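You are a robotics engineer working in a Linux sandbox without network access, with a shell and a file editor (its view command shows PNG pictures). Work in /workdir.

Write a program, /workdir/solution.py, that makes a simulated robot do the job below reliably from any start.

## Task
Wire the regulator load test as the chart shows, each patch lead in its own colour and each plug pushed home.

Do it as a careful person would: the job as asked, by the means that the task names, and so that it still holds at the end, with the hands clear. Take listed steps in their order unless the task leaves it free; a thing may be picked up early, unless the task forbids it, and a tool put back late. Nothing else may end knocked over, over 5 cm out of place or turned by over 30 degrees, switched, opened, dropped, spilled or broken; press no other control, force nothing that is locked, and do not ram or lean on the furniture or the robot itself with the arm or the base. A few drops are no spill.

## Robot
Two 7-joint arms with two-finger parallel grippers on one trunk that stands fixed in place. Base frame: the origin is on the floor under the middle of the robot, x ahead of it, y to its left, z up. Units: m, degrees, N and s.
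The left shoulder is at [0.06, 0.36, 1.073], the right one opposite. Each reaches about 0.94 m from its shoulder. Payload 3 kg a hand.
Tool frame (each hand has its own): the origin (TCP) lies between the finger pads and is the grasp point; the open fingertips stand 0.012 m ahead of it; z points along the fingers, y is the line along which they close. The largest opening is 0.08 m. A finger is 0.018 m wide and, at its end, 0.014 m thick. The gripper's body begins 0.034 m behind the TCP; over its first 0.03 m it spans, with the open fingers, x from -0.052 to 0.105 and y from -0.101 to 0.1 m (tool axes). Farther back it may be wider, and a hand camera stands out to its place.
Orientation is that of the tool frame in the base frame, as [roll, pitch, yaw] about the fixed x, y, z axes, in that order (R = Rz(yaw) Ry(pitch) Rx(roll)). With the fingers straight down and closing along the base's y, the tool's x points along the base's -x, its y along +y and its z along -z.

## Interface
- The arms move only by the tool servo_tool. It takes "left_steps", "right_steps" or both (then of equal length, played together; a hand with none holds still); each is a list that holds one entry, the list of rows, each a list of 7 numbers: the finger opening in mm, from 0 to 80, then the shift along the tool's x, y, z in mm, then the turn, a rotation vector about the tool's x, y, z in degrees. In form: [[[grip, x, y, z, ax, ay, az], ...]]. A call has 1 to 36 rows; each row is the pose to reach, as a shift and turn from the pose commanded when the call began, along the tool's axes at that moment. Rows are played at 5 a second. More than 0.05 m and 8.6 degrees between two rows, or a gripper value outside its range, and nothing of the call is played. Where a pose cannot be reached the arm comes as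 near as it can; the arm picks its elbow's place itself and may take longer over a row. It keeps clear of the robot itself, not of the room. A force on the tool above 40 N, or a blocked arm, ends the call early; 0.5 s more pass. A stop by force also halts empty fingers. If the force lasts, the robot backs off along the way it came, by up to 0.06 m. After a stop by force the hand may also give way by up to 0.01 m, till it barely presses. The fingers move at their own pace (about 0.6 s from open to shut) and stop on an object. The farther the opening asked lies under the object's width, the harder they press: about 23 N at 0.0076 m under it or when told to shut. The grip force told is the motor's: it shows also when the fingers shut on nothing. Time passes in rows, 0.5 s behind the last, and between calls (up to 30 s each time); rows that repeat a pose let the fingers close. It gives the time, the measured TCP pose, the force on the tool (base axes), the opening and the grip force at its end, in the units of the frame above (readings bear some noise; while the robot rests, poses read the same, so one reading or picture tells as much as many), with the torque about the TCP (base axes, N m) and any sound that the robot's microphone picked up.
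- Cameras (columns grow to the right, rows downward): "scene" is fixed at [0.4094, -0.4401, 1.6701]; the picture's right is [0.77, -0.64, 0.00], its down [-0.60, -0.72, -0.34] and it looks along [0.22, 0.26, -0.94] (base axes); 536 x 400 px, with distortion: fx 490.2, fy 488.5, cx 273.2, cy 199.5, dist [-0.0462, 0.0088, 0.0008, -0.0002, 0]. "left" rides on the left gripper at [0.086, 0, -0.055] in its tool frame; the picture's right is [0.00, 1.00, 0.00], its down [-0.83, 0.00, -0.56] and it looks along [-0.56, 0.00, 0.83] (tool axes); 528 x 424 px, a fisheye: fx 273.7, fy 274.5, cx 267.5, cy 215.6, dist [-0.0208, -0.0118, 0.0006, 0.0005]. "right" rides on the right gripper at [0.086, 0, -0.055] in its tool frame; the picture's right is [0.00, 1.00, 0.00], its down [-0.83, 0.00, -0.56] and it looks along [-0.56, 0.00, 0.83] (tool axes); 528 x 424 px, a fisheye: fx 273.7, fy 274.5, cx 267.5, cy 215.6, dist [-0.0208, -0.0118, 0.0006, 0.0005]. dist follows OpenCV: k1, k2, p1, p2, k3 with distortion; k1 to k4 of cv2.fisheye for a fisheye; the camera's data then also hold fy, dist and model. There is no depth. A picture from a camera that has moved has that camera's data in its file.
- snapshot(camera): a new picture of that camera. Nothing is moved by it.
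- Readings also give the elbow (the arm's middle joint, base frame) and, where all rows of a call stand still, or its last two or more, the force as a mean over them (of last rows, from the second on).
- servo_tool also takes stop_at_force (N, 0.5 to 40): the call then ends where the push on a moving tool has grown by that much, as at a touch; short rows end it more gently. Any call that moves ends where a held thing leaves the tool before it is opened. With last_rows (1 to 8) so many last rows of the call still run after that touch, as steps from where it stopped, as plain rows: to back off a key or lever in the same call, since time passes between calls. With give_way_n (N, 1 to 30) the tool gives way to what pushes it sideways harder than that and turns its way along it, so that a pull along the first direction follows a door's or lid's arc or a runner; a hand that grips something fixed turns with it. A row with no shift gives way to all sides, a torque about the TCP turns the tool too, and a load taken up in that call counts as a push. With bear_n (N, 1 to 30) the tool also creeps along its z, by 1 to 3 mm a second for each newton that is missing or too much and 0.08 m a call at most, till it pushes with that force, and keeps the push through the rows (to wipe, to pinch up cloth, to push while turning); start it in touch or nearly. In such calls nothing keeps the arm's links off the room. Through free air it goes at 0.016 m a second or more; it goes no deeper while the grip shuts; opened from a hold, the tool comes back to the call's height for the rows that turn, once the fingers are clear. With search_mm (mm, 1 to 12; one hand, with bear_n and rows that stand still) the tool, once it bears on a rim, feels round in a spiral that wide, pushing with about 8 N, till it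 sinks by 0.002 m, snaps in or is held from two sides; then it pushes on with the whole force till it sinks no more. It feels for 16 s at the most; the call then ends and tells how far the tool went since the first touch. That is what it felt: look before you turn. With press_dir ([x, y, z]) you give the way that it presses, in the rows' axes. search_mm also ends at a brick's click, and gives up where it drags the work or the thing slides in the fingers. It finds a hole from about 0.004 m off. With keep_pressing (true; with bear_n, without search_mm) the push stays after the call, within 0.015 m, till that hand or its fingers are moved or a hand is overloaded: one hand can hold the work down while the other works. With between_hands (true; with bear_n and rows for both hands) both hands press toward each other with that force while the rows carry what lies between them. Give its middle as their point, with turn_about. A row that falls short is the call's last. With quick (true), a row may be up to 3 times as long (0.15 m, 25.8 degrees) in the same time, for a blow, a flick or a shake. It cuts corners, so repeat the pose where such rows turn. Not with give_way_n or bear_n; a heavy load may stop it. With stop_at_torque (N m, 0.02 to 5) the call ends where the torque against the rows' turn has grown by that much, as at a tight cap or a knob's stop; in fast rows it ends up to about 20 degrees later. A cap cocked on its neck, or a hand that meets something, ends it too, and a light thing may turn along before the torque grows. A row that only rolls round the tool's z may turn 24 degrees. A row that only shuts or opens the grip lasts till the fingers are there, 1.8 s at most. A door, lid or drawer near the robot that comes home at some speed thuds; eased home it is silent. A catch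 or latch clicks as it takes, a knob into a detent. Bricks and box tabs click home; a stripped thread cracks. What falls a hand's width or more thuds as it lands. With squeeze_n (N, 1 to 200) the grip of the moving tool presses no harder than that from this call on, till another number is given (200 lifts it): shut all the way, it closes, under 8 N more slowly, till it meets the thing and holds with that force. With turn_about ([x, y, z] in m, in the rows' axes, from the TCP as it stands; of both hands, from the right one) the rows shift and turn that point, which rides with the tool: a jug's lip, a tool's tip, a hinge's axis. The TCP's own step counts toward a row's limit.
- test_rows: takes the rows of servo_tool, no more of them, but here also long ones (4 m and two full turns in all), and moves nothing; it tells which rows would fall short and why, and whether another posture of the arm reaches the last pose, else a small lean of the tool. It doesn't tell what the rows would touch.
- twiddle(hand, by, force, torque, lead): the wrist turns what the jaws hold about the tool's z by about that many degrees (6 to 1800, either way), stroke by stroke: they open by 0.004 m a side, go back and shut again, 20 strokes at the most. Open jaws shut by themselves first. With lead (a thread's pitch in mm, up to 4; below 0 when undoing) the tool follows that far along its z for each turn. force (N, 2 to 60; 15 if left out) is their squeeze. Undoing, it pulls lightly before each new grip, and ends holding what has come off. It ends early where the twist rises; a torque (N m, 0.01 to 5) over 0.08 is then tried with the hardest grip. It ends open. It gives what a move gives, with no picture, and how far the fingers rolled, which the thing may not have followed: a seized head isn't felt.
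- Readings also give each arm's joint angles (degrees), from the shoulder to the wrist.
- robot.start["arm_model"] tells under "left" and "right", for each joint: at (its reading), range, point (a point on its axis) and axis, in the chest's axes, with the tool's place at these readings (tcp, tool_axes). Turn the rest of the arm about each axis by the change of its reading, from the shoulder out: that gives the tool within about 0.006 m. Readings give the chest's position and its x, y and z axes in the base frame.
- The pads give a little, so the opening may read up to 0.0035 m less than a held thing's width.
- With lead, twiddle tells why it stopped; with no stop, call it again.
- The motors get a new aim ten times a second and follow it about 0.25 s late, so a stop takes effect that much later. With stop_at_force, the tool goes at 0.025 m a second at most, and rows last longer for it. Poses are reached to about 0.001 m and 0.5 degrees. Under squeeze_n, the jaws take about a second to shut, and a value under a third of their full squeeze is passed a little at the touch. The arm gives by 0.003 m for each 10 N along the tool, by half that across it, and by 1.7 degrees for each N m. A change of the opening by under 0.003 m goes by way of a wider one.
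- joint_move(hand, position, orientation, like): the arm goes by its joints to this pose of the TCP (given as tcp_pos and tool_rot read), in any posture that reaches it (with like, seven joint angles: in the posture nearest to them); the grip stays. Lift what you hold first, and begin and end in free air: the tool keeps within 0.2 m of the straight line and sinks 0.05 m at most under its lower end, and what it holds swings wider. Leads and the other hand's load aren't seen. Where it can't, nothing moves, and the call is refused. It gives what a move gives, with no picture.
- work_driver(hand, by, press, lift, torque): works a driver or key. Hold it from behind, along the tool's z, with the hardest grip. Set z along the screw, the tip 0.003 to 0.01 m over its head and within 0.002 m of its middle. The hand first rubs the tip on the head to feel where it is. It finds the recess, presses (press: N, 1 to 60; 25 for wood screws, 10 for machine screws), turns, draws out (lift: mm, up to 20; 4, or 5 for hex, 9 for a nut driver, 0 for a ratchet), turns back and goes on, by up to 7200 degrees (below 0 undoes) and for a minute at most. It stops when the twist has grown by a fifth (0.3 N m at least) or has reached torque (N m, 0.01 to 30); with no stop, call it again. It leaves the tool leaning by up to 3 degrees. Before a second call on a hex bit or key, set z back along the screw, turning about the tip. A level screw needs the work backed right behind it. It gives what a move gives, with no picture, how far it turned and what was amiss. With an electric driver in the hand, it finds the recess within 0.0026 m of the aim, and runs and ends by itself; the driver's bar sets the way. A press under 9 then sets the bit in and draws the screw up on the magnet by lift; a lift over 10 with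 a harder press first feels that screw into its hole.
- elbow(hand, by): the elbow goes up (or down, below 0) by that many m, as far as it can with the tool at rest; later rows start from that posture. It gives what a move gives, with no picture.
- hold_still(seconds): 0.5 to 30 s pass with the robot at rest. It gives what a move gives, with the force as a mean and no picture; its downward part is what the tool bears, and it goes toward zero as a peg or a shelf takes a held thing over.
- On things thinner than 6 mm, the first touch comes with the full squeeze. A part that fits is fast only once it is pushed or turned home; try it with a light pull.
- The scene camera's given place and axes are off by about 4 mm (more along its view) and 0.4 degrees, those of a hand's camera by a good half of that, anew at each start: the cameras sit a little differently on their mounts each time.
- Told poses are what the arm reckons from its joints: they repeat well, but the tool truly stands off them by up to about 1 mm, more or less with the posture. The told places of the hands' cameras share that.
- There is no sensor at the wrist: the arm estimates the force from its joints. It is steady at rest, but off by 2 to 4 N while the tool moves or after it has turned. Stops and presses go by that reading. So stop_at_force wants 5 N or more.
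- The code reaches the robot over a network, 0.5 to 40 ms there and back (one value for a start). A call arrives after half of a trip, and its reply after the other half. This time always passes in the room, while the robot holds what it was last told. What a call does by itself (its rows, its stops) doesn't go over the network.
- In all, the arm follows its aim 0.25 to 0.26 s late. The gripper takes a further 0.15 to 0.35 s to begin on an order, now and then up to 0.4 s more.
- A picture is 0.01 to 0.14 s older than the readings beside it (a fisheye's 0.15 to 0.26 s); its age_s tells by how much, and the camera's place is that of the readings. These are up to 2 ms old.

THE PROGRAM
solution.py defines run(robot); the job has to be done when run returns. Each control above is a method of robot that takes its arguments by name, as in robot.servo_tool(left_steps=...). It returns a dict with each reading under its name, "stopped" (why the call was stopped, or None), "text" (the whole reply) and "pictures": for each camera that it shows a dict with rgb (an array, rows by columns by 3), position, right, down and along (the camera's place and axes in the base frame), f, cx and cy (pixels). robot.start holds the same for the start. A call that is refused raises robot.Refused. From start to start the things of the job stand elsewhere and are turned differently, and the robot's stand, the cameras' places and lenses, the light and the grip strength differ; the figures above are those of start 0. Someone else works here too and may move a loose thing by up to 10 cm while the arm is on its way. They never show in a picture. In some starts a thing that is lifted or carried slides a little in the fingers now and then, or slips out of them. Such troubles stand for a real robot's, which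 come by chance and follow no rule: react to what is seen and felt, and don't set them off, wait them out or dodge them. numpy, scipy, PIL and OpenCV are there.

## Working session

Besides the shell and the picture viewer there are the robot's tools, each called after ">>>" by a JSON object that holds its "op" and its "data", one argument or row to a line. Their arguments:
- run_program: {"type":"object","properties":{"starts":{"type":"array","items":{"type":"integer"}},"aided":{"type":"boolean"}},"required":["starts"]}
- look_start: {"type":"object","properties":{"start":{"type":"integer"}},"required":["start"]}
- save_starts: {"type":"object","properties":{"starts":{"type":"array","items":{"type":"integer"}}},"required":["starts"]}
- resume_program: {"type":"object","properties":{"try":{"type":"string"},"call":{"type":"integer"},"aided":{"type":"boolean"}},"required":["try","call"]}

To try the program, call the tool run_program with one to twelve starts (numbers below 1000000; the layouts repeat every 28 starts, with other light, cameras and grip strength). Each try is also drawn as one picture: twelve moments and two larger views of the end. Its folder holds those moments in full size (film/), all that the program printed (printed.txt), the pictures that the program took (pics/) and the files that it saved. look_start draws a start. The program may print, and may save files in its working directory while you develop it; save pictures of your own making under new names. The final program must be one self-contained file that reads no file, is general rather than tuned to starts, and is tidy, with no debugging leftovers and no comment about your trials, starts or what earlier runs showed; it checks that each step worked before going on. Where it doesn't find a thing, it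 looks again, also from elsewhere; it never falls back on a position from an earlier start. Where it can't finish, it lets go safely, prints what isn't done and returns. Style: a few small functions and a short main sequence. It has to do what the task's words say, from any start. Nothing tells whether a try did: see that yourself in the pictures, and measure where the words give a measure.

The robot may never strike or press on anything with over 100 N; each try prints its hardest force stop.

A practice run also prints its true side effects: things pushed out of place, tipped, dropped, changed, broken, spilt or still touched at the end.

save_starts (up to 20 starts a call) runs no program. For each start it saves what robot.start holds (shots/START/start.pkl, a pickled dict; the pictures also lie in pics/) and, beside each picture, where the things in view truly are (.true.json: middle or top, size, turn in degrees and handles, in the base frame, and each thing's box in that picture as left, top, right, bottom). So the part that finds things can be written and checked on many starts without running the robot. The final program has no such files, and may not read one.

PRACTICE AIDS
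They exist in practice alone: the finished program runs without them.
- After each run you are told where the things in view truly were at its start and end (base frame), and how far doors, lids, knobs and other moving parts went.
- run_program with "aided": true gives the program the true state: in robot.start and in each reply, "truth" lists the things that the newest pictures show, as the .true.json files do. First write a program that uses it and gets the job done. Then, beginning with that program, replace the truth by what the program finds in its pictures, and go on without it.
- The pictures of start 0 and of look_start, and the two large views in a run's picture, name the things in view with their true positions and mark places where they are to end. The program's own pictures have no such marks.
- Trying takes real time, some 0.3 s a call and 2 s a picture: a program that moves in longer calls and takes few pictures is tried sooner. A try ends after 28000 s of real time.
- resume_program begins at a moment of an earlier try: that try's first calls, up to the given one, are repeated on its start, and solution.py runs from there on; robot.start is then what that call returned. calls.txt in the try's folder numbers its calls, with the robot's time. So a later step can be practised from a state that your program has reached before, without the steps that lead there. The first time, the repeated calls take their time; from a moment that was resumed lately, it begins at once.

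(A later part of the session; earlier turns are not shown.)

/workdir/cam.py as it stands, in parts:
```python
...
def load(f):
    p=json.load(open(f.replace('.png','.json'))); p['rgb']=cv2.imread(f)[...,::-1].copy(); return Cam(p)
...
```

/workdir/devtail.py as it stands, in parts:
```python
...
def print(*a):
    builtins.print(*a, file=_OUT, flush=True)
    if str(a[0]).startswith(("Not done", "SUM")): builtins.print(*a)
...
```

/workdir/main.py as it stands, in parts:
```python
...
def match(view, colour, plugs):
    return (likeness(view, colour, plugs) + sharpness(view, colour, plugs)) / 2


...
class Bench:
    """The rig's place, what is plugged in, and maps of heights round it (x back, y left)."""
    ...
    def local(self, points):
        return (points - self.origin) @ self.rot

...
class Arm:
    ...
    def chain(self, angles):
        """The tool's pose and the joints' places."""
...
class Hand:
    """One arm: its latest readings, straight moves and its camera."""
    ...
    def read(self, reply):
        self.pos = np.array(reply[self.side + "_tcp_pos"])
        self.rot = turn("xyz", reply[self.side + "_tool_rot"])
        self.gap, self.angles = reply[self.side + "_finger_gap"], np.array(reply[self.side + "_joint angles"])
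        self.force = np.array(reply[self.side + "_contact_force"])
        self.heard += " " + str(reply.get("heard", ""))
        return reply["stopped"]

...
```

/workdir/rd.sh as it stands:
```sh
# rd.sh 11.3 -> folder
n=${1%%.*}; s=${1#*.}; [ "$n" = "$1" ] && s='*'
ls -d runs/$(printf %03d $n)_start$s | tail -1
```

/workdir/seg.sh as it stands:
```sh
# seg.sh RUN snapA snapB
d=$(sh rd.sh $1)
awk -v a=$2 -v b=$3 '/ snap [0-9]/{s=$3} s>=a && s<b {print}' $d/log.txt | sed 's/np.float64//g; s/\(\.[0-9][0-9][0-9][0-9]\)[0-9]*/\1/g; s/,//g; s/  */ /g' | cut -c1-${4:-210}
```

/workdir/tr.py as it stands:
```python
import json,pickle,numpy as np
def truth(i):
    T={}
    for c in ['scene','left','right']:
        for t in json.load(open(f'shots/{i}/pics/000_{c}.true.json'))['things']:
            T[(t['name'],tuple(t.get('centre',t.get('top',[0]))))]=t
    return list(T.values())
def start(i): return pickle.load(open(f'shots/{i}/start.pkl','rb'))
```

View /workdir/start0/pics/000_scene.png

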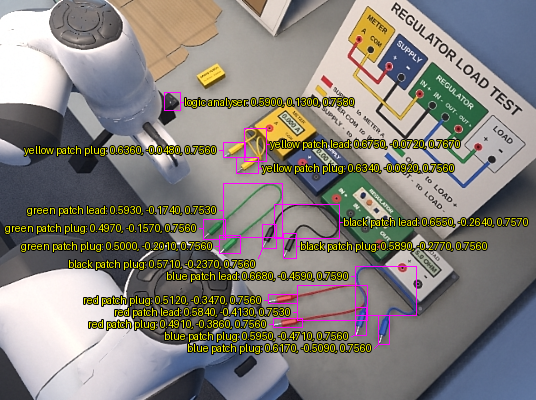

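```bash
cd /workdir && W=260 python3 at.py 20.2,20.5,20.10 all
```

```text
--- 20.2
0 + [0-13] bla R(-211,-33,756;-10,-1)(-204,10,756;-9,1) G0.0/g22/l41/t50 C.74 e(-1,-1,0;p0/0) G0.0/g22/l40/t50 H.65(-1.8)/.58(-2.1) e(0,-1,1;p90/86) pk-1.1,6.6 str-3.2 push15:8.6:7 push15:11.4:4 H.65(-2.5)/.58(-2.0) e(-1,-1,1;p90/89) pk1.0,-0.2 push8:14.9:17S
1 - [14-20] bla R R(-112,396,757;-158,7) G5.9/g64/l86/t-10 C.55 e(24,412,-1;p0/7) G3.4/g34/l80/t10 C.44
2 - [21-26] bla R(-133,-11,759;23,14) G8.4/g60/l93/t-30 C.58 e(0,0,0;p7/7) G7.2/g64/l66/t10 C.49
3 - [27-33] bla R R(-111,389,763;-137,22) G4.3/g22/l-58/t-10 C.52 e(25,412,-1;p5/7) G5.0/g65/l91/t-10 C.55 e(25,412,-1;p0/7) G5.0/g65/l90/t0 STOP#225:the_force_on_the_tool_passe
4 - [34-40] bla R(-137,-4,766;-3,-10) G0.7/g22/l70/t30 C.58 e(-1,0,1;p6/7) G6.0/g45/l82/t0 C.57 e(-1,0,1;p8/7) G6.2/g44/l89/t-10 lay H.55(-9.5)/.57(-22.5) e(1,-1,1;p83/88) lay
5 - [41-42] bla POP H.64(-0.4)/.57(2.7) e(-2,-1,0;p90/89) pk1.0,-0.5 push9:15.6:18S
6 + [43-48] bla R(-149,0,758;20,13) G0.0/g22/l37/t40 C.63 e(-1,-1,0;p16/13) G0.0/g22/l44/t30 lay H.64(-1.4)/.58(-2.1) e(1,-1,0;p88/89) pk7.1 push8:15.8:18S
7 + [49-54] red R(-214,-128,756;-2,0)(-213,-84,756;-2,0) G0.0/g22/l40/t50 C.8 e(-1,-1,0;p0/0) G0.0/g22/l40/t50 H.55(-1.6)/.48(0.6) e(1,-1,1;p90/90) pk0.8,6.7 push6:14.4:18S
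8 + [55-60] red R(-138,197,760;-20,18) G0.0/g22/l42/t30 C.77 e(0,0,0;p17/16) G0.0/g22/l43/t30 lay H.55(0.1)/.49(-2.6) e(1,-1,1;p90/89) pk0.4,6.9 push6:15.6:16S
9 + [61-66] yel R(-114,98,757;-1,1)(-126,171,756;-29,-2) G0.6/g22/l69/t20 C.77 e(1,-1,0;p0/0) G0.7/g22/l70/t20 lay H.56(2.3)/.51(-7.5) e(-1,-1,1;p82/89) pk-0.9,-0.8,-0.7,-0.8,7.5 push6:15.2:18S
10 + [67-72] yel R(-138,-14,761;65,18) G0.0/g22/l42/t30 C.77 e(-1,-1,1;p16/16) G0.0/g22/l44/t30 lay H.53(-0.6)/.46(-2.4) e(0,0,0;p90/89) pk1.8,7.2 push6:15.6:16S
11 + [73-79] gre R(-214,152,756;129,-1)(-215,119,756;132,-1) G0.8/g22/l71/t20 C.75 e(-2,0,0;p0/0) G0.8/g22/l70/t20 lay H.56(5.6)/.49(-1.3) e(1,-1,0;p90/90) pk1.0,-0.0 sea10.2 push15:10.1:4 push15:10.9:4 H.51(-1.4)/.46(-0.1) e(-1,-1,1;p90/88) pk7.0 push7:14.7:18S
12 + [80-85] gre R(-110,35,756;-128,-2) G2.6/g34/l82/t10 C.76 e(-2,-2,0;p0/0) G2.5/g34/l90/t0 lay H.47(-1.1)/.41(-3.5) e(0,-1,1;p77/77) pk3.4 sea3.6 str-7.4 push7:15.7:17S
13 - [86-91] blu R(-179,-235,756;37,0)(-153,-270,755;37,1) G0.5/g22/l60/t30 C.79 e(-1,0,0;p0/0) G0.2/g22/l40/t50 H.58(-0.4)/.52(1.0) e(0,-1,1;p90/86) pk-0.1,6.4 str-3.5 push15:9.6:9 push15:12.0:4 H.60(-2.3)/.54(4.0) e(-1,-1,0;p90/90) pk6.9 push15:13.7:23 push15:16.
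14 + [92-97] blu R(-145,-63,757;-35,1)(-106,-174,756;85,0) G0.3/g22/l59/t30 C.75 e(0,-2,-1;p0/2) G0.4/g22/l60/t30 lay H.61(0.7)/.54(0.2) e(2,-1,0;p90/84) pk-0.8,-0.5,-0.9,5.7 str-5.3 push8:15.5:16S
15 - [98-102] blu R(-102,-118,757;39,-1) G1.0/g22/l91/t0 C.79 e(0,0,0;p0/0) G1.0/g22/l90/t0 lay STOP#966:the_arm_was_blocked_(forear BLOCKED:plug_in>carry>go STOP#967:the_arm_was_blocked_(forear CAUGHT(-0.14,(-0.20898051481548507),0.92 STOP#968:the_arm_was_blocked_
16 + [103-108] blu R(-152,-185,756;9,-1) G0.3/g22/l51/t40 C.78 e(-1,-1,0;p0/0) G0.3/g22/l50/t40 lay H.51(-2.1)/.45(-5.3) e(0,-1,1;p89/89) pk7.7 push6:15.5:17S
17 - [109-115] end bla:.79/1.0/0.0 bla:.81/1.0/-0.2 red:.67/nan/-0.6 red:.64/1.0/-0.2 yel:.55/1.0/-0.8 yel:.67/1.0/-0.2 gre:.61/1.0/-0.6 gre:.67/1.0/1.2 blu:.68/1.0/0.0 blu:.66/nan/-0.2
--- 20.5
0 + [0-12] bla R(-199,-8,755;-19,0)(-187,33,756;-21,-1) G0.0/g22/l40/t50 C.77 e(-1,0,0;p0/0) G0.0/g22/l40/t50 H.67(-0.9)/.60(-1.2) e(0,0,0;p90/89) pk1.4,6.7 push9:16.3:19S
1 + [13-19] bla R R(-136,19,758;1,6) G0.1/g22/l34/t50 C.62 e(-1,0,1;p7/8) G0.0/g22/l43/t40 lay H.64(0.2)/.58(4.2) e(0,0,0;p90/89) pk5.4 push10:16.0:19S
2 + [20-25] red R(-62,0,763;31,21) G0.5/g22/l69/t0 C.78 e(-1,0,1;p24/23) G0.5/g22/l66/t0 lay H.54(1.1)/.47(2.9) e(0,-1,0;p90/90) pk6.2 push9:15.2:18S
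3 - [26-29] red R(-67,92,775;15,57) G0.0/g22/l43/t-10 C.63 e(5,0,9;p66/33) G0.0/g22/l44/t-20
4 + [30-36] red R(-84,88,762;2,19) G1.3/g22/l71/t0 C.78 e(0,0,0;p20/20) G1.3/g22/l70/t0 lay H.56(6.0)/.49(1.2) e(1,-1,0;p90/87) pk0.9,0.2,-0.9 push15:9.4:10 push15:11.4:8 H.54(-0.9)/.47(2.1) e(-2,-1,0;p90/89) pk0.9,-0.5 push15:13.3:22 push3:15.2:23S
5 + [37-42] yel R(-89,252,756;-7,-2)(-93,208,756;-8,-1) G0.6/g22/l71/t20 C.74 e(-1,0,0;p0/0) G0.6/g22/l70/t20 lay H.57(0.4)/.51(-5.1) e(-1,0,0;p90/89) pk6.1 push9:15.8:17S
6 + [43-49] yel R R(-34,37,774;24,52) G1.8/g25/l47/t-10 C.79 e(-2,0,0;p52/52) G1.8/g25/l47/t-10 lay H.49(-3.5)/.43(8.2) e(0,0,0;p88/90) pk6.8 push15:15.3:12S
7 - [50-55] gre R(-88,121,756;8,0)(-81,75,756;12,-2) G0.6/g22/l70/t20 C.76 e(0,0,0;p0/0) G0.6/g22/l70/t20 lay H.51(0.9)/.45(-2.3) e(-1,0,0;p90/89) pk5.7 push15:10.5:5 push15:11.7:4 H.51(-1.9)/.45(5.0) e(-3,0,1;p90/90) pk0.7,-0.6 sea10.0 push15:10.0:9 push15:11.2:4
8 + [56-61] gre R(-137,-99,760;18,15)(-74,-67,756;-107,0) G0.0/g22/l35/t40 C.77 e(-1,0,0;p16/17) G0.0/g22/l44/t30 lay H.57(-0.6)/.50(1.9) e(0,0,0;p90/89) pk1.3,1.3,0.2 push12:16.1:17S
9 + [62-67] gre R(-47,-152,767;-46,32) G0.7/g18/l68/t-10 C.76 e(-1,-1,0;p33/31) G1.3/g22/l67/t-10 lay H.52(-4.9)/.48(-3.8) e(0,0,0;p90/88) pk-0.4,7.0 push9:14.1:17S
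10 + [68-73] blu R(-195,-242,757;-38,-3)(-169,-207,757;-38,-2) G0.4/g22/l62/t30 C.78 e(-1,-1,0;p0/0) G0.4/g22/l60/t30 lay H.62(-0.2)/.56(-0.7) e(0,0,0;p90/89) pk6.9 push15:16.0:12S
11 + [74-80] blu R(-135,-179,757;54,4) G0.3/g22/l56/t30 C.78 e(-1,0,0;p0/0) G0.6/g22/l70/t20 lay H.62(1.3)/.55(3.0) e(-1,0,0;p90/89) pk-0.1,1.4 sea10.2 push15:10.2:7 push15:10.8:4 H.61(-0.7)/.54(4.3) e(-2,-1,0;p90/89) pk6.9 push6:15.7:16S
12 - [81-100] end bla:.8/1.0/0.2 bla:.81/1.0/-0.4 red:.66/nan/-0.4 red:.56/1.0/0.2 yel:.54/1.0/-0.4 yel:.67/1.0/0.0 gre:.61/1.0/2.0 push15:14.7:4 gre:.68/1.0/1.0 blu:.63/1.0/0.0 blu:.68/nan/-1.0 bla:.8/1.0/0.0 bla:.81/1.0/-0.4 red:.65/nan/-0.4 red:.55/1.0/-0.2 yel:
--- 20.10
0 + [0-12] bla R(-125,20,756;-13,0)(-134,-23,756;-13,-1) G0.0/g22/l41/t50 C.75 e(0,1,0;p0/0) G0.0/g22/l40/t50 H.64(0.7)/.58(2.6) e(0,1,0;p90/90) pk2.1,0.1 push8:16.0:17S
1 + [13-18] bla R(-98,-42,764;-3,27) G0.0/g22/l43/t20 C.71 e(-1,1,-1;p23/25) G0.1/g22/l47/t20 lay H.61(-0.9)/.55(-0.4) e(-1,2,0;p88/89) pk0.1,-0.5,6.7 push8:15.5:16S
2 + [19-24] red R(-143,-136,756;-20,0)(-129,-95,756;-19,0) G0.1/g22/l40/t50 C.79 e(0,1,0;p0/0) G0.1/g22/l40/t50 H.54(0.0)/.48(2.0) e(0,2,1;p90/89) pk6.2 push15:15.3:13S
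3 - [25-30] red R(-76,42,764;37,25) G0.9/g22/l85/t-20 C.8 e(1,2,0;p26/25) G0.8/g22/l84/t-20 lay H.49(3.6)/.42(0.1) e(1,2,0;p87/83) pk0.1,4.4 sea8.8 push15:8.9:0 push15:9.2:1 H.48(-0.5)/.44(5.7) e(-1,1,1;p90/88) pk5.0 sea10.5 push15:10.6:5 push15:11.1:6 lay
4 + [31-36] red R(-148,209,757;-44,-2) G0.2/g22/l52/t40 C.78 e(0,0,0;p0/0) G0.2/g22/l50/t40 lay H.49(-0.3)/.43(0.2) e(0,1,1;p88/89) pk1.1,-0.3 push11:15.7:16S
5 + [37-42] yel R(-193,197,756;-24,-1)(-211,157,756;-24,0) G0.2/g22/l40/t50 C.78 e(0,1,0;p0/0) G0.0/g22/l40/t50 H.53(-0.7)/.46(-0.5) e(1,2,1;p90/87) pk0.6,6.9 push8:15.6:18S
6 + [43-48] yel R(-119,-19,759;-24,4) G0.3/g22/l56/t30 C.77 e(1,1,1;p3/4) G0.3/g22/l57/t30 lay H.53(1.4)/.46(2.4) e(0,2,0;p90/90) pk7.0 push7:16.0:16S
7 - [49-53] gre R(-156,76,756;-50,2)(-135,104,756;-46,-1) G2.6/g27/l81/t10 C.76 e(1,1,0;p0/0) G3.0/g27/l80/t10 lay H.34(-1.7)/.37(-19.5) e(-1,1,0;p70/70) lay
8 + [54-59] gre R(-145,-103,760;26,15)(-112,-173,756;41,0) G0.1/g22/l45/t30 C.77 e(1,2,0;p18/16) G0.0/g22/l42/t30 lay H.53(0.2)/.46(1.9) e(1,2,0;p90/89) pk-3.3,-3.7,-3.5,-3.6,-3.1,-0.3,-0.2,-0.2,-0.3,-0.2 push10:15.7:18S
9 + [60-66] gre R(-98,-201,756;25,0) G0.5/g22/l60/t30 C.78 e(0,3,0;p0/0) G0.6/g22/l70/t20 lay H.46(-5.9)/.39(10.9) e(1,2,0;p90/88) pk1.3,1.4,-0.0 sea10.0 push15:10.2:7 push15:10.6:5 H.51(-1.1)/.45(2.9) e(1,2,0;p90/89) pk6.6 push9:15.4:17S
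10 - [67-68] blu R(-106,-303,757;-40,2) G2.8/g27/l117/t-30 STOP#732:the_force_on_the_tool_passe BLOCKED:go>travel>travel
11 - [69-70] blu R(-106,-303,757;-39,2) G3.0/g27/l118/t-30 STOP#743:the_force_on_the_tool_passe BLOCKED:look_closely>go>travel
12 - [71-72] blu R(-106,-303,756;-39,2) G3.2/g27/l108/t-20 STOP#758:the_force_on_the_tool_passe BLOCKED:look_closely>go>travel
13 - [73-72] blu BLOCKED:seek>look_from>go
14 - [73-74] blu R(-106,-303,756;-40,0) G3.2/g27/l110/t-20 STOP#770:the_force_on_the_tool_passe BLOCKED:look_closely>go>travel
15 - [75-74] blu 
16 - [75-74] blu BLOCKED:seek>look_from>go
17 - [75-74] blu BLOCKED:seek>look_from>go
18 - [75-76] blu R(-106,-303,756;-40,1) G3.2/g27/l109/t-20 STOP#783:the_force_on_the_tool_passe BLOCKED:look_closely>go>travel
19 - [77-76] blu BLOCKED:seek>look_from>go
20 - [77-84] blu bla:.76/1.0/-0.4 bla:.8/1.0/0.0 red:.64/nan/-0.4 red:.63/0.8/-0.4 yel:.52/1.0/-0.4 yel:.65/1.0/-0.2 gre:.49/1.0/3.0 push15:13.5:3 gre:.67/1.0/1.6 R(-106,-303,757;-40,1) G3.1/g27/l119/t-30 STOP#837:the_force_on_the_tool_passe BLOCKED:go>travel>trave
21 - [85-86] blu R(-106,-303,756;-40,2) G3.2/g27/l108/t-20 STOP#848:the_force_on_the_tool_passe BLOCKED:look_closely>go>travel
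22 - [87-86] blu BLOCKED:seek>look_from>go
23 - [87-88] blu R(-106,-303,757;-39,3) G2.8/g27/l117/t-30 STOP#862:the_force_on_the_tool_passe BLOCKED:look_closely>go>travel
24 - [89-90] blu R(-106,-303,756;-39,1) G2.9/g27/l118/t-30 STOP#876:the_force_on_the_tool_passe BLOCKED:look_closely>go>travel
25 - [91-90] blu 
26 - [91-92] blu R(-106,-303,757;-40,2) G3.2/g27/l108/t-20 STOP#890:the_force_on_the_tool_passe BLOCKED:look_closely>go>travel
27 - [93-92] blu BLOCKED:seek>look_from>go
28 - [93-94] blu R(-106,-303,756;-40,2) G5.6/g27/l118/t-30 STOP#902:the_force_on_the_tool_passe BLOCKED:look_closely>go>travel
29 - [95-96] blu R(-106,-303,757;-39,1) G2.9/g27/l119/t-30 STOP#916:the_force_on_the_tool_passe BLOCKED:look_closely>go>travel
30 - [97-104] blu bla:.76/1.0/-0.2 bla:.79/1.0/-0.2 red:.64/nan/-0.6 red:.62/0.8/-0.6 yel:.53/1.0/-0.6 yel:.66/1.0/-0.2 gre:.51/1.0/3.8 push15:11.9:6 gre:.66/1.0/1.8 R(-106,-303,757;-40,1) G3.0/g27/l119/t-30 STOP#970:the_force_on_the_tool_passe BLOCKED:go>travel>tr
31 - [105-106] blu R(-106,-303,757;-39,3) G3.1/g27/l117/t-30 STOP#981:the_force_on_the_tool_passe BLOCKED:look_closely>go>travel
32 - [107-112] blu R(-106,-303,756;-39,2) G5.3/g45/l87/t0 C.77 e(1,1,0;p0/0) G6.6/g45/l90/t0 lay H.51(9.2)/.46(10.3) e(4,2,0;p72/64) pk1.3,1.3,1.4,4.1 sea8.6 str-22.5 push15:19.1:10 push15:17.1:24 H.59(-4.1)/.53(-1.2) e(0,2,0;p90/90) pk-0.5,0.9 sea9.7 push15:9.7:6 
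33 + [113-119] blu R(-154,-61,758;4,6)(-108,-50,757;72,4) G0.0/g22/l44/t40 C.78 e(1,1,0;p9/8) G0.0/g22/l41/t40 lay H.60(0.7)/.54(2.4) e(1,2,0;p90/88) pk5.3 push15:10.5:7 push15:11.4:6 H.60(-0.8)/.54(4.4) e(0,1,0;p90/89) pk6.7 push12:16.0:18S
34 + [120-125] blu R(-100,-93,756;84,-1) G3.0/g27/l111/t-20 C.79 e(0,3,0;p0/0) G3.0/g27/l110/t-20 lay H.55(4.2)/.47(6.0) e(1,1,0;p77/72) pk0.7,3.6 sea6.9 str-17.9 push7:21.7:8S
35 - [126-133] end bla:.76/1.0/-0.2 bla:.79/1.0/0.0 red:.64/nan/-0.2 red:.64/0.8/-0.2 yel:.52/1.0/1.6 yel:.65/1.0/0.2 gre:.51/1.0/2.6 push15:13.3:5 gre:.67/1.0/1.4 blu:.66/1.0/0.2 blu:.66/nan/0.4
```

```bash
cd /workdir && sh seg.sh 20.5 54 55 150 | head -60; python3 - <<'E'
import json
print(open('/workdir/start0/pics/000_right.json').read()[:600])
E
```

```text
 #491 snap 54
 held fit [(0.512 [0.9 -0.0 0.0 0.9]) (0.451 [0.8 -1.8 -2.3 1.0])]
 TRUE prior green err [-0.6 -0.7 0.5] pitch 89.5 true 89 yaw -0.0 true 0
 TRUE held green err [-0.6 0.2 -0.4] pitch 89.5 true 89 yaw -0.0 true 0
 #492 t801 servo [0.6538 -0.3425 0.828] [-180.0 40.9 180.0] F [-1.9 0.0 -0.6] gap 0.0113 q [11 34 -10 136 -5 -31 10] 
 #493 t802 servo [0.6537 -0.3427 0.8265] [-180.0 41.2 179.6] F [-0.6 0.3 0.7] gap 0.0113 q [11 34 -10 136 -5 -32 10] 
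 #494 t804 servo [0.6544 -0.3422 0.8172] [179.8 41.5 179.6] F [1.1 1.9 2.5] gap 0.0113 q [11 36 -10 135 -5 -33 10] {'stop_at_force': 7} 
 pecks [5.7]
 #495 t804 servo [0.6545 -0.3421 0.8142] [179.9 41.4 179.6] F [-0.8 1.5 2.9] gap 0.0113 q [9 36 -8 135 -3 -33 8] 
 #496 t805 servo [0.6545 -0.3421 0.8128] [180.0 41.4 179.7] F [0.6 1.7 4.5] gap 0.0113 q [7 37 -5 135 0 -33 5] 
 #497 t806 servo [0.6545 -0.3421 0.8124] [179.8 41.4 179.5] F [-3.3 0.9 6.6] gap 0.0113 q [10 37 -9 135 -4 -33 9] 
 #498 t806 servo [0.6545 -0.3421 0.8124] [179.9 41.4 179.5] F [-3.2 1.0 6.2] gap 0.0113 q [10 37 -9 135 -4 -33 9] 
 #499 t807 servo [0.6545 -0.3421 0.8124] [179.9 41.4 179.5] F [-3.3 1.1 6.0] gap 0.0113 q [10 37 -9 135 -4 -33 9] 
 #500 t808 servo [0.6545 -0.3421 0.8124] [179.9 41.4 179.5] F [-3.3 1.2 5.8] gap 0.0113 q [10 37 -9 135 -4 -33 9] 
 #501 t808 servo [0.6545 -0.3421 0.8124] [179.9 41.4 179.5] F [-3.1 1.0 6.0] gap 0.0113 q [10 37 -9 135 -4 -33 9] 
 #502 t809 servo [0.6545 -0.3421 0.8124] [179.9 41.4 179.5] F [-3.2 1.0 5.7] gap 0.0113 q [10 37 -9 135 -4 -33 9] 
 #503 t810 servo [0.6545 -0.3421 0.8124] [179.9 41.4 179.5] F [-3.0 1.1 5.9] gap 0.0113 q [10 37 -9 135 -4 -33 9] 
 #504 t811 servo [0.6545 -0.3421 0.8124] [179.9 41.4 179.5] F [-3.0 1.2 5.9] gap 0.0113 q [10 37 -9 135 -4 -33 9] 
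 #505 t811 servo [0.6545 -0.3421 0.8124] [179.9 41.4 179.5] F [-3.1 1.1 5.9] gap 0.0113 q [10 37 -9 135 -4 -33 9] 
 #506 t812 servo [0.6545 -0.3421 0.8124] [179.9 41.4 179.5] F [-3.2 1.0 5.9] gap 0.0113 q [10 37 -9 135 -4 -33 9] 
 #507 t813 servo [0.6545 -0.3421 0.8124] [179.9 41.4 179.5] F [-3.1 1.2 5.7] gap 0.0113 q [10 37 -9 135 -4 -33 9] 
 #508 t814 servo [0.6545 -0.3421 0.8124] [179.9 41.4 179.5] F [-3.1 1.3 6.0] gap 0.0113 q [10 37 -9 135 -4 -33 9] 
 #509 t814 servo [0.6545 -0.3421 0.8124] [179.9 41.4 179.5] F [-3.2 1.3 6.1] gap 0.0113 q [10 37 -9 135 -4 -33 9] 
 #510 t815 servo [0.6545 -0.3421 0.8124] [179.9 41.4 179.5] F [-3.1 1.3 5.9] gap 0.0113 q [10 37 -9 135 -4 -33 9] 
 pushed 15 10.5 [-2.5 1. 5.2] []
 #511 t817 servo [0.6545 -0.3422 0.8124] [179.9 41.3 179.6] F [-2.7 1.3 0.2] gap 0.0203 q [10 37 -9 135 -4 -33 9] 
 #512 t818 servo [0.661 -0.3417 0.8116] [-179.8 31.9 179.7] F [2.9 -1.2 0.2] gap 0.0203 q [8 33 -7 132 -6 -17 10] {'stop_at_force': 10} 
 #513 t818 servo [0.6591 -0.3418 0.8104] [-179.9 31.9 -179.8] F [-0.2 0.7 -0.4] gap 0.0203 q [7 33 -6 133 -7 -18 10] {'stop_at_force': 10} 
 #514 t820 servo [0.6591 -0.3419 0.8104] [-179.8 31.9 -179.8] F [0.1 0.1 -1.6] gap 0.0116 q [7 33 -6 133 -7 -18 10] 
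 #515 t820 servo [0.6591 -0.3419 0.8104] [-179.9 32.0 -179.8] F [-1.5 0.1 2.4] gap 0.0116 q [7 33 -6 133 -7 -18 10] 
 #516 t821 servo [0.6591 -0.342 0.8104] [-179.8 32.0 -179.8] F [-1.4 0.4 2.2] gap 0.0116 q [7 33 -6 133 -7 -18 10] 
 #517 t822 servo [0.6591 -0.342 0.8104] [-179.8 32.0 -179.8] F [-1.4 0.5 2.3] gap 0.0116 q [7 33 -6 133 -7 -18 10] 
 #518 t823 servo [0.6591 -0.342 0.8103] [-179.8 32.0 -179.8] F [-1.1 0.6 2.0] gap 0.0116 q [7 33 -6 133 -7 -18 10] 
 #519 t823 servo [0.6591 -0.342 0.8103] [-179.9 32.0 -179.8] F [-2.0 0.4 3.9] gap 0.0116 q [7 33 -6 133 -7 -18 10] 
 #520 t824 servo [0.6591 -0.342 0.8103] [-179.9 32.0 -179.8] F [-2.3 0.4 4.4] gap 0.0116 q [7 33 -6 133 -7 -18 10] 
 #521 t825 servo [0.6591 -0.3421 0.8103] [-179.9 32.0 -179.8] F [-2.0 0.4 4.5] gap 0.0116 q [7 33 -6 133 -7 -18 10] 
 #522 t826 servo [0.6591 -0.3421 0.8103] [-179.9 32.0 -179.8] F [-1.9 0.3 4.2] gap 0.0116 q [7 33 -6 133 -7 -18 10] 
 #523 t826 servo [0.6591 -0.3421 0.8103] [-179.9 32.0 -179.8] F [-2.0 0.4 4.2] gap 0.0116 q [7 33 -6 133 -7 -18 10] 
 #524 t827 servo [0.6591 -0.3421 0.8103] [-179.9 32.0 -179.8] F [-1.9 0.1 4.5] gap 0.0116 q [7 33 -6 133 -7 -18 10] 
 #525 t828 servo [0.6591 -0.3421 0.8103] [-179.9 32.0 -179.8] F [-1.9 0.3 4.2] gap 0.0116 q [7 33 -6 133 -7 -18 10] 
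 #526 t828 servo [0.6591 -0.3421 0.8103] [-179.9 32.0 -179.8] F [-1.8 0.2 4.1] gap 0.0116 q [7 33 -6 133 -7 -18 10] 
 #527 t829 servo [0.6591 -0.3421 0.8103] [-179.9 32.0 -179.8] F [-1.7 0.1 4.1] gap 0.0116 q [7 33 -6 133 -7 -18 10] 
 #528 t830 servo [0.6591 -0.3421 0.8103] [-179.9 32.0 -179.8] F [-1.5 0.1 4.3] gap 0.0116 q [7 33 -6 133 -7 -18 10] 
 #529 t831 servo [0.6591 -0.3421 0.8103] [-179.9 32.0 -179.8] F [-1.6 0.2 4.3] gap 0.0116 q [7 33 -6 133 -7 -18 10] 
 #530 t831 servo [0.6591 -0.3421 0.8103] [-179.9 32.0 -179.8] F [-1.7 0.2 4.1] gap 0.0116 q [7 33 -6 133 -7 -18 10] 
 pushed 15 11.7 [-1.5 -0.5 4.5] []
 #531 t833 servo [0.6593 -0.342 0.8401] [-179.9 31.9 -179.8] F [-2.1 0.0 -1.6] gap 0.0116 q [7 28 -6 134 -7 -15 10] 
 #532 t834 hold_ [0.6593 -0.3419 0.8399] [-179.9 31.9 -179.8] F [-2.8 0.1 -1.9] gap 0.0116 q [7 29 -6 134 -7 -15 10] {'seconds': 0.6} 
{"position": [0.3104, -0.3608, 1.1213], "right": [0.0014, 1.0, 0.0002], "down": [0.8278, -0.0012, 0.5611], "along": [0.5611, -0.0006, -0.8278], "f": 273.7, "cx": 267.5, "cy": 215.6, "fy": 274.5, "dist": [-0.0208, -0.0118, 0.0006, 0.0005], "model": "fisheye", "age_s": 0.222}
```

```bash
cd /workdir && sh seg.sh 20.2 101 104 230 | cut -c1-260 | head -50; cat t15.py | head -30; grep calib runs/020_start2/log.txt
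```

```text
 #951 snap 101
 close blue 0.79 [ 0.5623 -0.3989 0.7562] [39.8 0.6]
 TRUE far blue err [-1.1 -0.7 0.8] pitch -1.3 true 0 yaw 39.2 true 220
 TRUE close blue err [-0.1 -0. 0. ] pitch 0.0 true 0 yaw 39.8 true 220
 grasp cost 1.00 [ 0.5617 -0.3994 0.7665] gap 22 lean 90 tilt 0
 #952 t1466 servo [0.5618 -0.3994 0.7824] [-179.7 0.3 -140.1] F [0.7 -0.5 0.6] gap 0.0225 q [-1 25 -3 136 4 19 -47] 
 #953 t1468 servo [0.5621 -0.3993 0.7667] [-179.9 -0.1 -140.1] F [0.0 0.4 -0.8] gap 0.0225 q [-1 28 -3 134 4 18 -47] {'stop_at_force': 8} 
 #954 t1470 servo [0.562 -0.3993 0.7667] [-179.9 -0.1 -140.1] F [0.1 0.9 -0.4] gap 0.0108 q [-1 28 -3 134 4 18 -47] 
 #955 t1472 servo [0.5623 -0.3995 0.8065] [-179.9 -0.1 -140.1] F [0.1 -0.7 -1.4] gap 0.0108 q [0 22 -4 136 3 23 -47] {'stop_at_force': 10} 
 lay [ 0.506 -0.375 0.767] [ 180. -0. -165.]
 #956 t1476 servo [0.5064 -0.3751 0.8066] [-179.9 -0.1 -140.1] F [0.9 0.1 0.6] gap 0.0108 q [2 16 -3 147 2 18 -44] {'stop_at_force': 10} 
 #957 t1478 servo [0.5057 -0.3759 0.7918] [179.9 0.0 -165.0] F [-0.3 -0.1 1.9] gap 0.0108 q [6 18 -7 146 8 16 -23] {'stop_at_force': 10} 
 #958 t1479 servo [0.5063 -0.3755 0.7681] [179.9 0.0 -164.9] F [0.7 1.4 -0.7] gap 0.0108 q [5 23 -5 145 9 12 -24] {'stop_at_force': 10} 
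 #959 t1480 servo [0.5062 -0.3756 0.768] [179.9 -0.4 -164.9] F [1.1 0.3 -0.8] gap 0.0117 q [5 23 -5 145 9 13 -24] {'squeeze_n': 3} 
 #960 t1483 servo [0.5124 -0.3738 0.7662] [180.0 -49.7 -165.1] F [-0.7 0.4 5.5] gap 0.0118 q [15 44 -13 105 -2 80 -13] 
 #961 t1484 servo [0.5122 -0.3737 0.7649] [180.0 -50.1 -165.1] F [0.2 0.4 -1.3] gap 0.0119 q [15 44 -13 105 -2 81 -13] {'stop_at_force': 8} stopped in row 3 (right hand): the force on the tool changed by as much as was asked; the 
 #962 t1486 servo [0.5122 -0.3737 0.7649] [180.0 -50.0 -165.1] F [-0.2 0.4 -1.1] gap 0.0112 q [15 44 -13 105 -2 81 -13] {'squeeze_n': 200} 
 #963 t1489 servo [0.5121 -0.374 0.82] [180.0 -50.1 -165.1] F [1.2 0.4 -1.1] gap 0.0112 q [15 37 -14 107 -3 85 -13] {'stop_at_force': 10} 
 #964 t1491 servo [0.5127 -0.3735 0.8498] [180.0 -10.1 -179.7] F [-0.6 -1.1 -0.7] gap 0.0112 q [14 12 -16 139 5 39 -5] {'stop_at_force': 10} 
 #965 t1497 servo [0.5324 -0.4914 0.8569] [-179.9 15.2 -179.8] F [-0.5 0.3 0.5] gap 0.0112 q [-6 12 -5 147 31 8 -42] {'stop_at_force': 10} 
 #966 t1503 servo [0.6398 -0.4901 0.8442] [180.0 37.3 -179.9] F [0.2 -1.6 0.5] gap 0.0112 q [-58 43 54 131 48 -26 -76] {'stop_at_force': 10} stopped in row 27 (right hand): the arm was blocked (forearm on something outside); the c
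 BLOCKED ['advance' 'plug_in' 'carry' 'go']
 #967 t1504 servo [0.6398 -0.4901 0.844] [180.0 37.2 -179.9] F [3.2 2.1 1.3] gap 0.0112 q [-58 43 54 131 48 -26 -76] {'stop_at_force': 10} stopped in row 1 (right hand): the arm was blocked (forearm on something outside); the com 
 CAUGHT (-0.14 (-0.2089) 0.92 -10)
 #968 t1506 hold_ [0.6387 -0.4913 0.8428] [180.0 37.1 179.9] F [0.6 1.6 -1.3] gap 0.0112 q [-56 41 51 132 44 -25 -70] {'seconds': 0.6} stopped (right hand): the arm was blocked (forearm on something outside); the commanded po 
 #969 snap 102
 #970 t1507 servo [0.6396 -0.4899 0.8439] [180.0 37.1 -180.0] F [0.0 0.5 -0.2] gap 0.0112 q [-56 41 51 132 44 -25 -70] 
 #971 t1510 servo [0.5829 -0.4897 0.8307] [-179.7 -10.0 -179.8] F [2.3 2.1 0.1] gap 0.0112 q [16 28 -29 122 16 44 -24] {'stop_at_force': 10} 
 #972 t1514 servo [0.5028 -0.49 0.8297] [179.9 -30.0 180.0] F [0.0 -0.6 -0.2] gap 0.0112 q [18 28 -33 122 9 63 -21] {'stop_at_force': 10} 
 #973 t1519 servo [0.5234 -0.4908 0.9195] [179.6 9.9 179.8] F [-0.9 -0.6 -1.9] gap 0.0112 q [20 0 -36 147 8 23 -23] {'stop_at_force': 10} 
 lay [ 0.511 -0.469 0.765] [-180. -45. -150.]
 #974 t1521 joint [0.5108 -0.4692 0.919] [179.4 9.8 179.8] F [-0.6 0.2 -1.2] gap 0.0112 q [-10 -2 -3 150 7 23 -20] 
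 #975 t1527 servo [0.5115 -0.4692 0.7911] [-179.4 -44.8 -150.3] F [-1.6 -0.2 0.2] gap 0.0112 q [-1 35 -4 115 -24 71 -19] {'stop_at_force': 10} 
 #976 t1529 servo [0.5114 -0.4682 0.7653] [-180.0 -44.6 -149.9] F [0.2 -0.5 0.9] gap 0.0112 q [-2 38 -3 114 -23 68 -18] {'stop_at_force': 10} 
 #977 t1530 servo [0.5115 -0.4682 0.7653] [-180.0 -44.6 -149.9] F [0.5 -1.2 0.4] gap 0.0202 q [-2 38 -3 114 -23 68 -18] 
 #978 t1534 servo [0.5115 -0.4683 0.8394] [-180.0 -44.6 -149.9] F [-0.1 1.6 -1.0] gap 0.0202 q [-1 29 -3 116 -23 75 -21] {'stop_at_force': 10} 
 #979 t1538 servo [0.5228 -0.469 0.9202] [179.9 9.8 179.9] F [0.0 -0.3 0.0] gap 0.0202 q [-9 -1 -4 148 6 23 -18] {'stop_at_force': 10} 
== blue ['IN +' 'IN -' 'LOAD +' 'METER A' 'METER COM' 'OUT +' 'OUT -' 'SUPPLY +' 'SUPPLY -'] False
 #980 t1540 joint [0.5334 -0.5214 0.9396] [179.7 -5.1 179.9] F [-0.3 0.1 1.2] gap 0.0202 q [-12 5 -7 132 -1 48 -18] 
 #981 t1541 servo [0.5334 -0.5211 0.9397] [180.0 -5.1 179.9] F [0.7 -1.2 0.6] gap 0.08 q [-12 5 -7 132 -1 47 -17] 
 #982 t1542 hold_ [0.5334 -0.5212 0.9397] [180.0 -5.1 179.9] F [0.7 -0.9 0.8] gap 0.08 q [-12 5 -7 132 -1 47 -17] {'seconds': 0.6} 
 #983 snap 103
 #984 t1544 joint [0.5327 -0.401 0.94] [-179.9 -5.1 179.9] F [1.2 -1.6 1.1] gap 0.08 q [-4 1 -1 137 -1 46 -4] 
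 #985 t1545 hold_ [0.5327 -0.4008 0.94] [180.0 -5.1 179.8] F [1.3 -1.7 0.6] gap 0.08 q [-4 1 -1 137 0 46 -4] {'seconds': 0.6} 
import sys,re,os,numpy as np, main as M
from main import *
from tr import start
class R: pass
r=R(); r.start=start(0); h=Hand(r,'right')
np.set_printoptions(linewidth=200,suppress=True)
for a in sys.argv[1].split(','):
    run,n=a.split(':'); d=os.popen('sh rd.sh %s'%run).read().strip()
    import pickle; b=Bench(*pickle.load(open(d+'/log.pkl','rb'))[0]['bench'])
    for l in open(d+'/log.txt'):
        m=re.match(r'\s+#(\d+) t\d+ (\w+) \[(.*?)\] \[(.*?)\] F \[(.*?)\] gap (\S+) q \[(.*?)\]',l)
        if m and int(n)-int(sys.argv[2])<=int(m.group(1))<=int(n):
            q=np.array(eval(m.group(7))); p,Rm,J=h.arm.chain(q); P=b.local(p+hand_points(20)@Rm.T)
            print(run,m.group(1),m.group(2),b.local(np.array(eval(m.group(3)))).round(3),np.round(eval(m.group(4))),'F',np.round(eval(m.group(5))),q,'J4,6,7',(b.local(J[[3,5,6]])*1000).round().astype(int).tolist(),'hand miny %.3f'%P[:,1].min(),l.split('hand):')[-1][:150] if 'stopped' in l else '')
print(h.arm.points.round(3).tolist(),h.arm.range.tolist())
calib 17 [1.9, -0.1, -0.0, -4.9, -0.3, -2.0, -1.2, -2.0, 0.5, -1.4] 0.35 [ 0.66293729 -0.28110768]
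```

```bash
cd /workdir && for d in runs/01[6-9]_* runs/020_*; do echo $d $(grep -o 'blocked ([a-z ]*)' $d/log.txt | sort | uniq -c | tr '\n' ' ') $(grep -c 'force on the tool passe' $d/log.txt); done; python3 - <<'E'
import re,glob,numpy as np
from main import *
from tr import start
class R: pass
r=R(); r.start=start(0); h=Hand(r,'right')
print(h.arm.range.tolist())
import pickle
for d in sorted(glob.glob('runs/020_*')):
    b=Bench(*pickle.load(open(d+'/log.pkl','rb'))[0]['bench']); out=[]
    for l in open(d+'/log.txt'):
        m=re.match(r'\s+#(\d+) t\d+ (\w+) \[(.*?)\] \[(.*?)\] F \[(.*?)\] gap (\S+) q \[(.*?)\]',l)
        if m:
            q=np.array(eval(m.group(7))); p,Rm,J=h.arm.chain(q); e=b.local(J[3])
            if e[1]<-0.245 and m.group(2)!='hold_': out.append((int(m.group(1)),round(e[1]*1000),round(b.local(p)[1]*1000)))
    print(d,round(b.origin[0],2),round(b.origin[1],2),out[:3],out[-3:],len(out))
E
```

```text
runs/016_start1 0
runs/017_start5 0
runs/018_start0
runs/018_start10
runs/018_start5
runs/019_start1 0
runs/019_start19 0
runs/020_start10 14
runs/020_start12 1
runs/020_start2 3 blocked (forearm on something outside) 1
runs/020_start4 1
runs/020_start5 0
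runs/020_start7 9
runs/020_start8 0
runs/020_start9 0
[[-164.0, 164.0], [-99.0, 99.0], [-164.0, 164.0], [6.0, 174.0], [-164.0, 164.0], [-33.0, 179.0], [-209.0, 119.0]]
runs/020_start10 0.76 -0.18 [] [] 0
runs/020_start12 0.71 -0.28 [(1038, -247, -95), (1169, -250, -100)] [(1038, -247, -95), (1169, -250, -100)] 2
runs/020_start2 0.66 -0.28 [(966, -256, -209), (967, -256, -209), (970, -247, -211)] [(1022, -251, -218), (1023, -246, -207), (1026, -249, -206)] 14
runs/020_start4 0.76 -0.18 [] [] 0
runs/020_start5 0.66 -0.23 [] [] 0
runs/020_start7 0.72 -0.23 [] [] 0
runs/020_start8 0.76 -0.18 [] [] 0
runs/020_start9 0.77 -0.18 [] [] 0grep: runs/018_start0/log.txt: No such file or directory
grep: runs/018_start0/log.txt: No such file or directory
grep: runs/018_start10/log.txt: No such file or directory
grep: runs/018_start10/log.txt: No such file or directory
grep: runs/018_start5/log.txt: No such file or directory
grep: runs/018_start5/log.txt: No such file or directory
```

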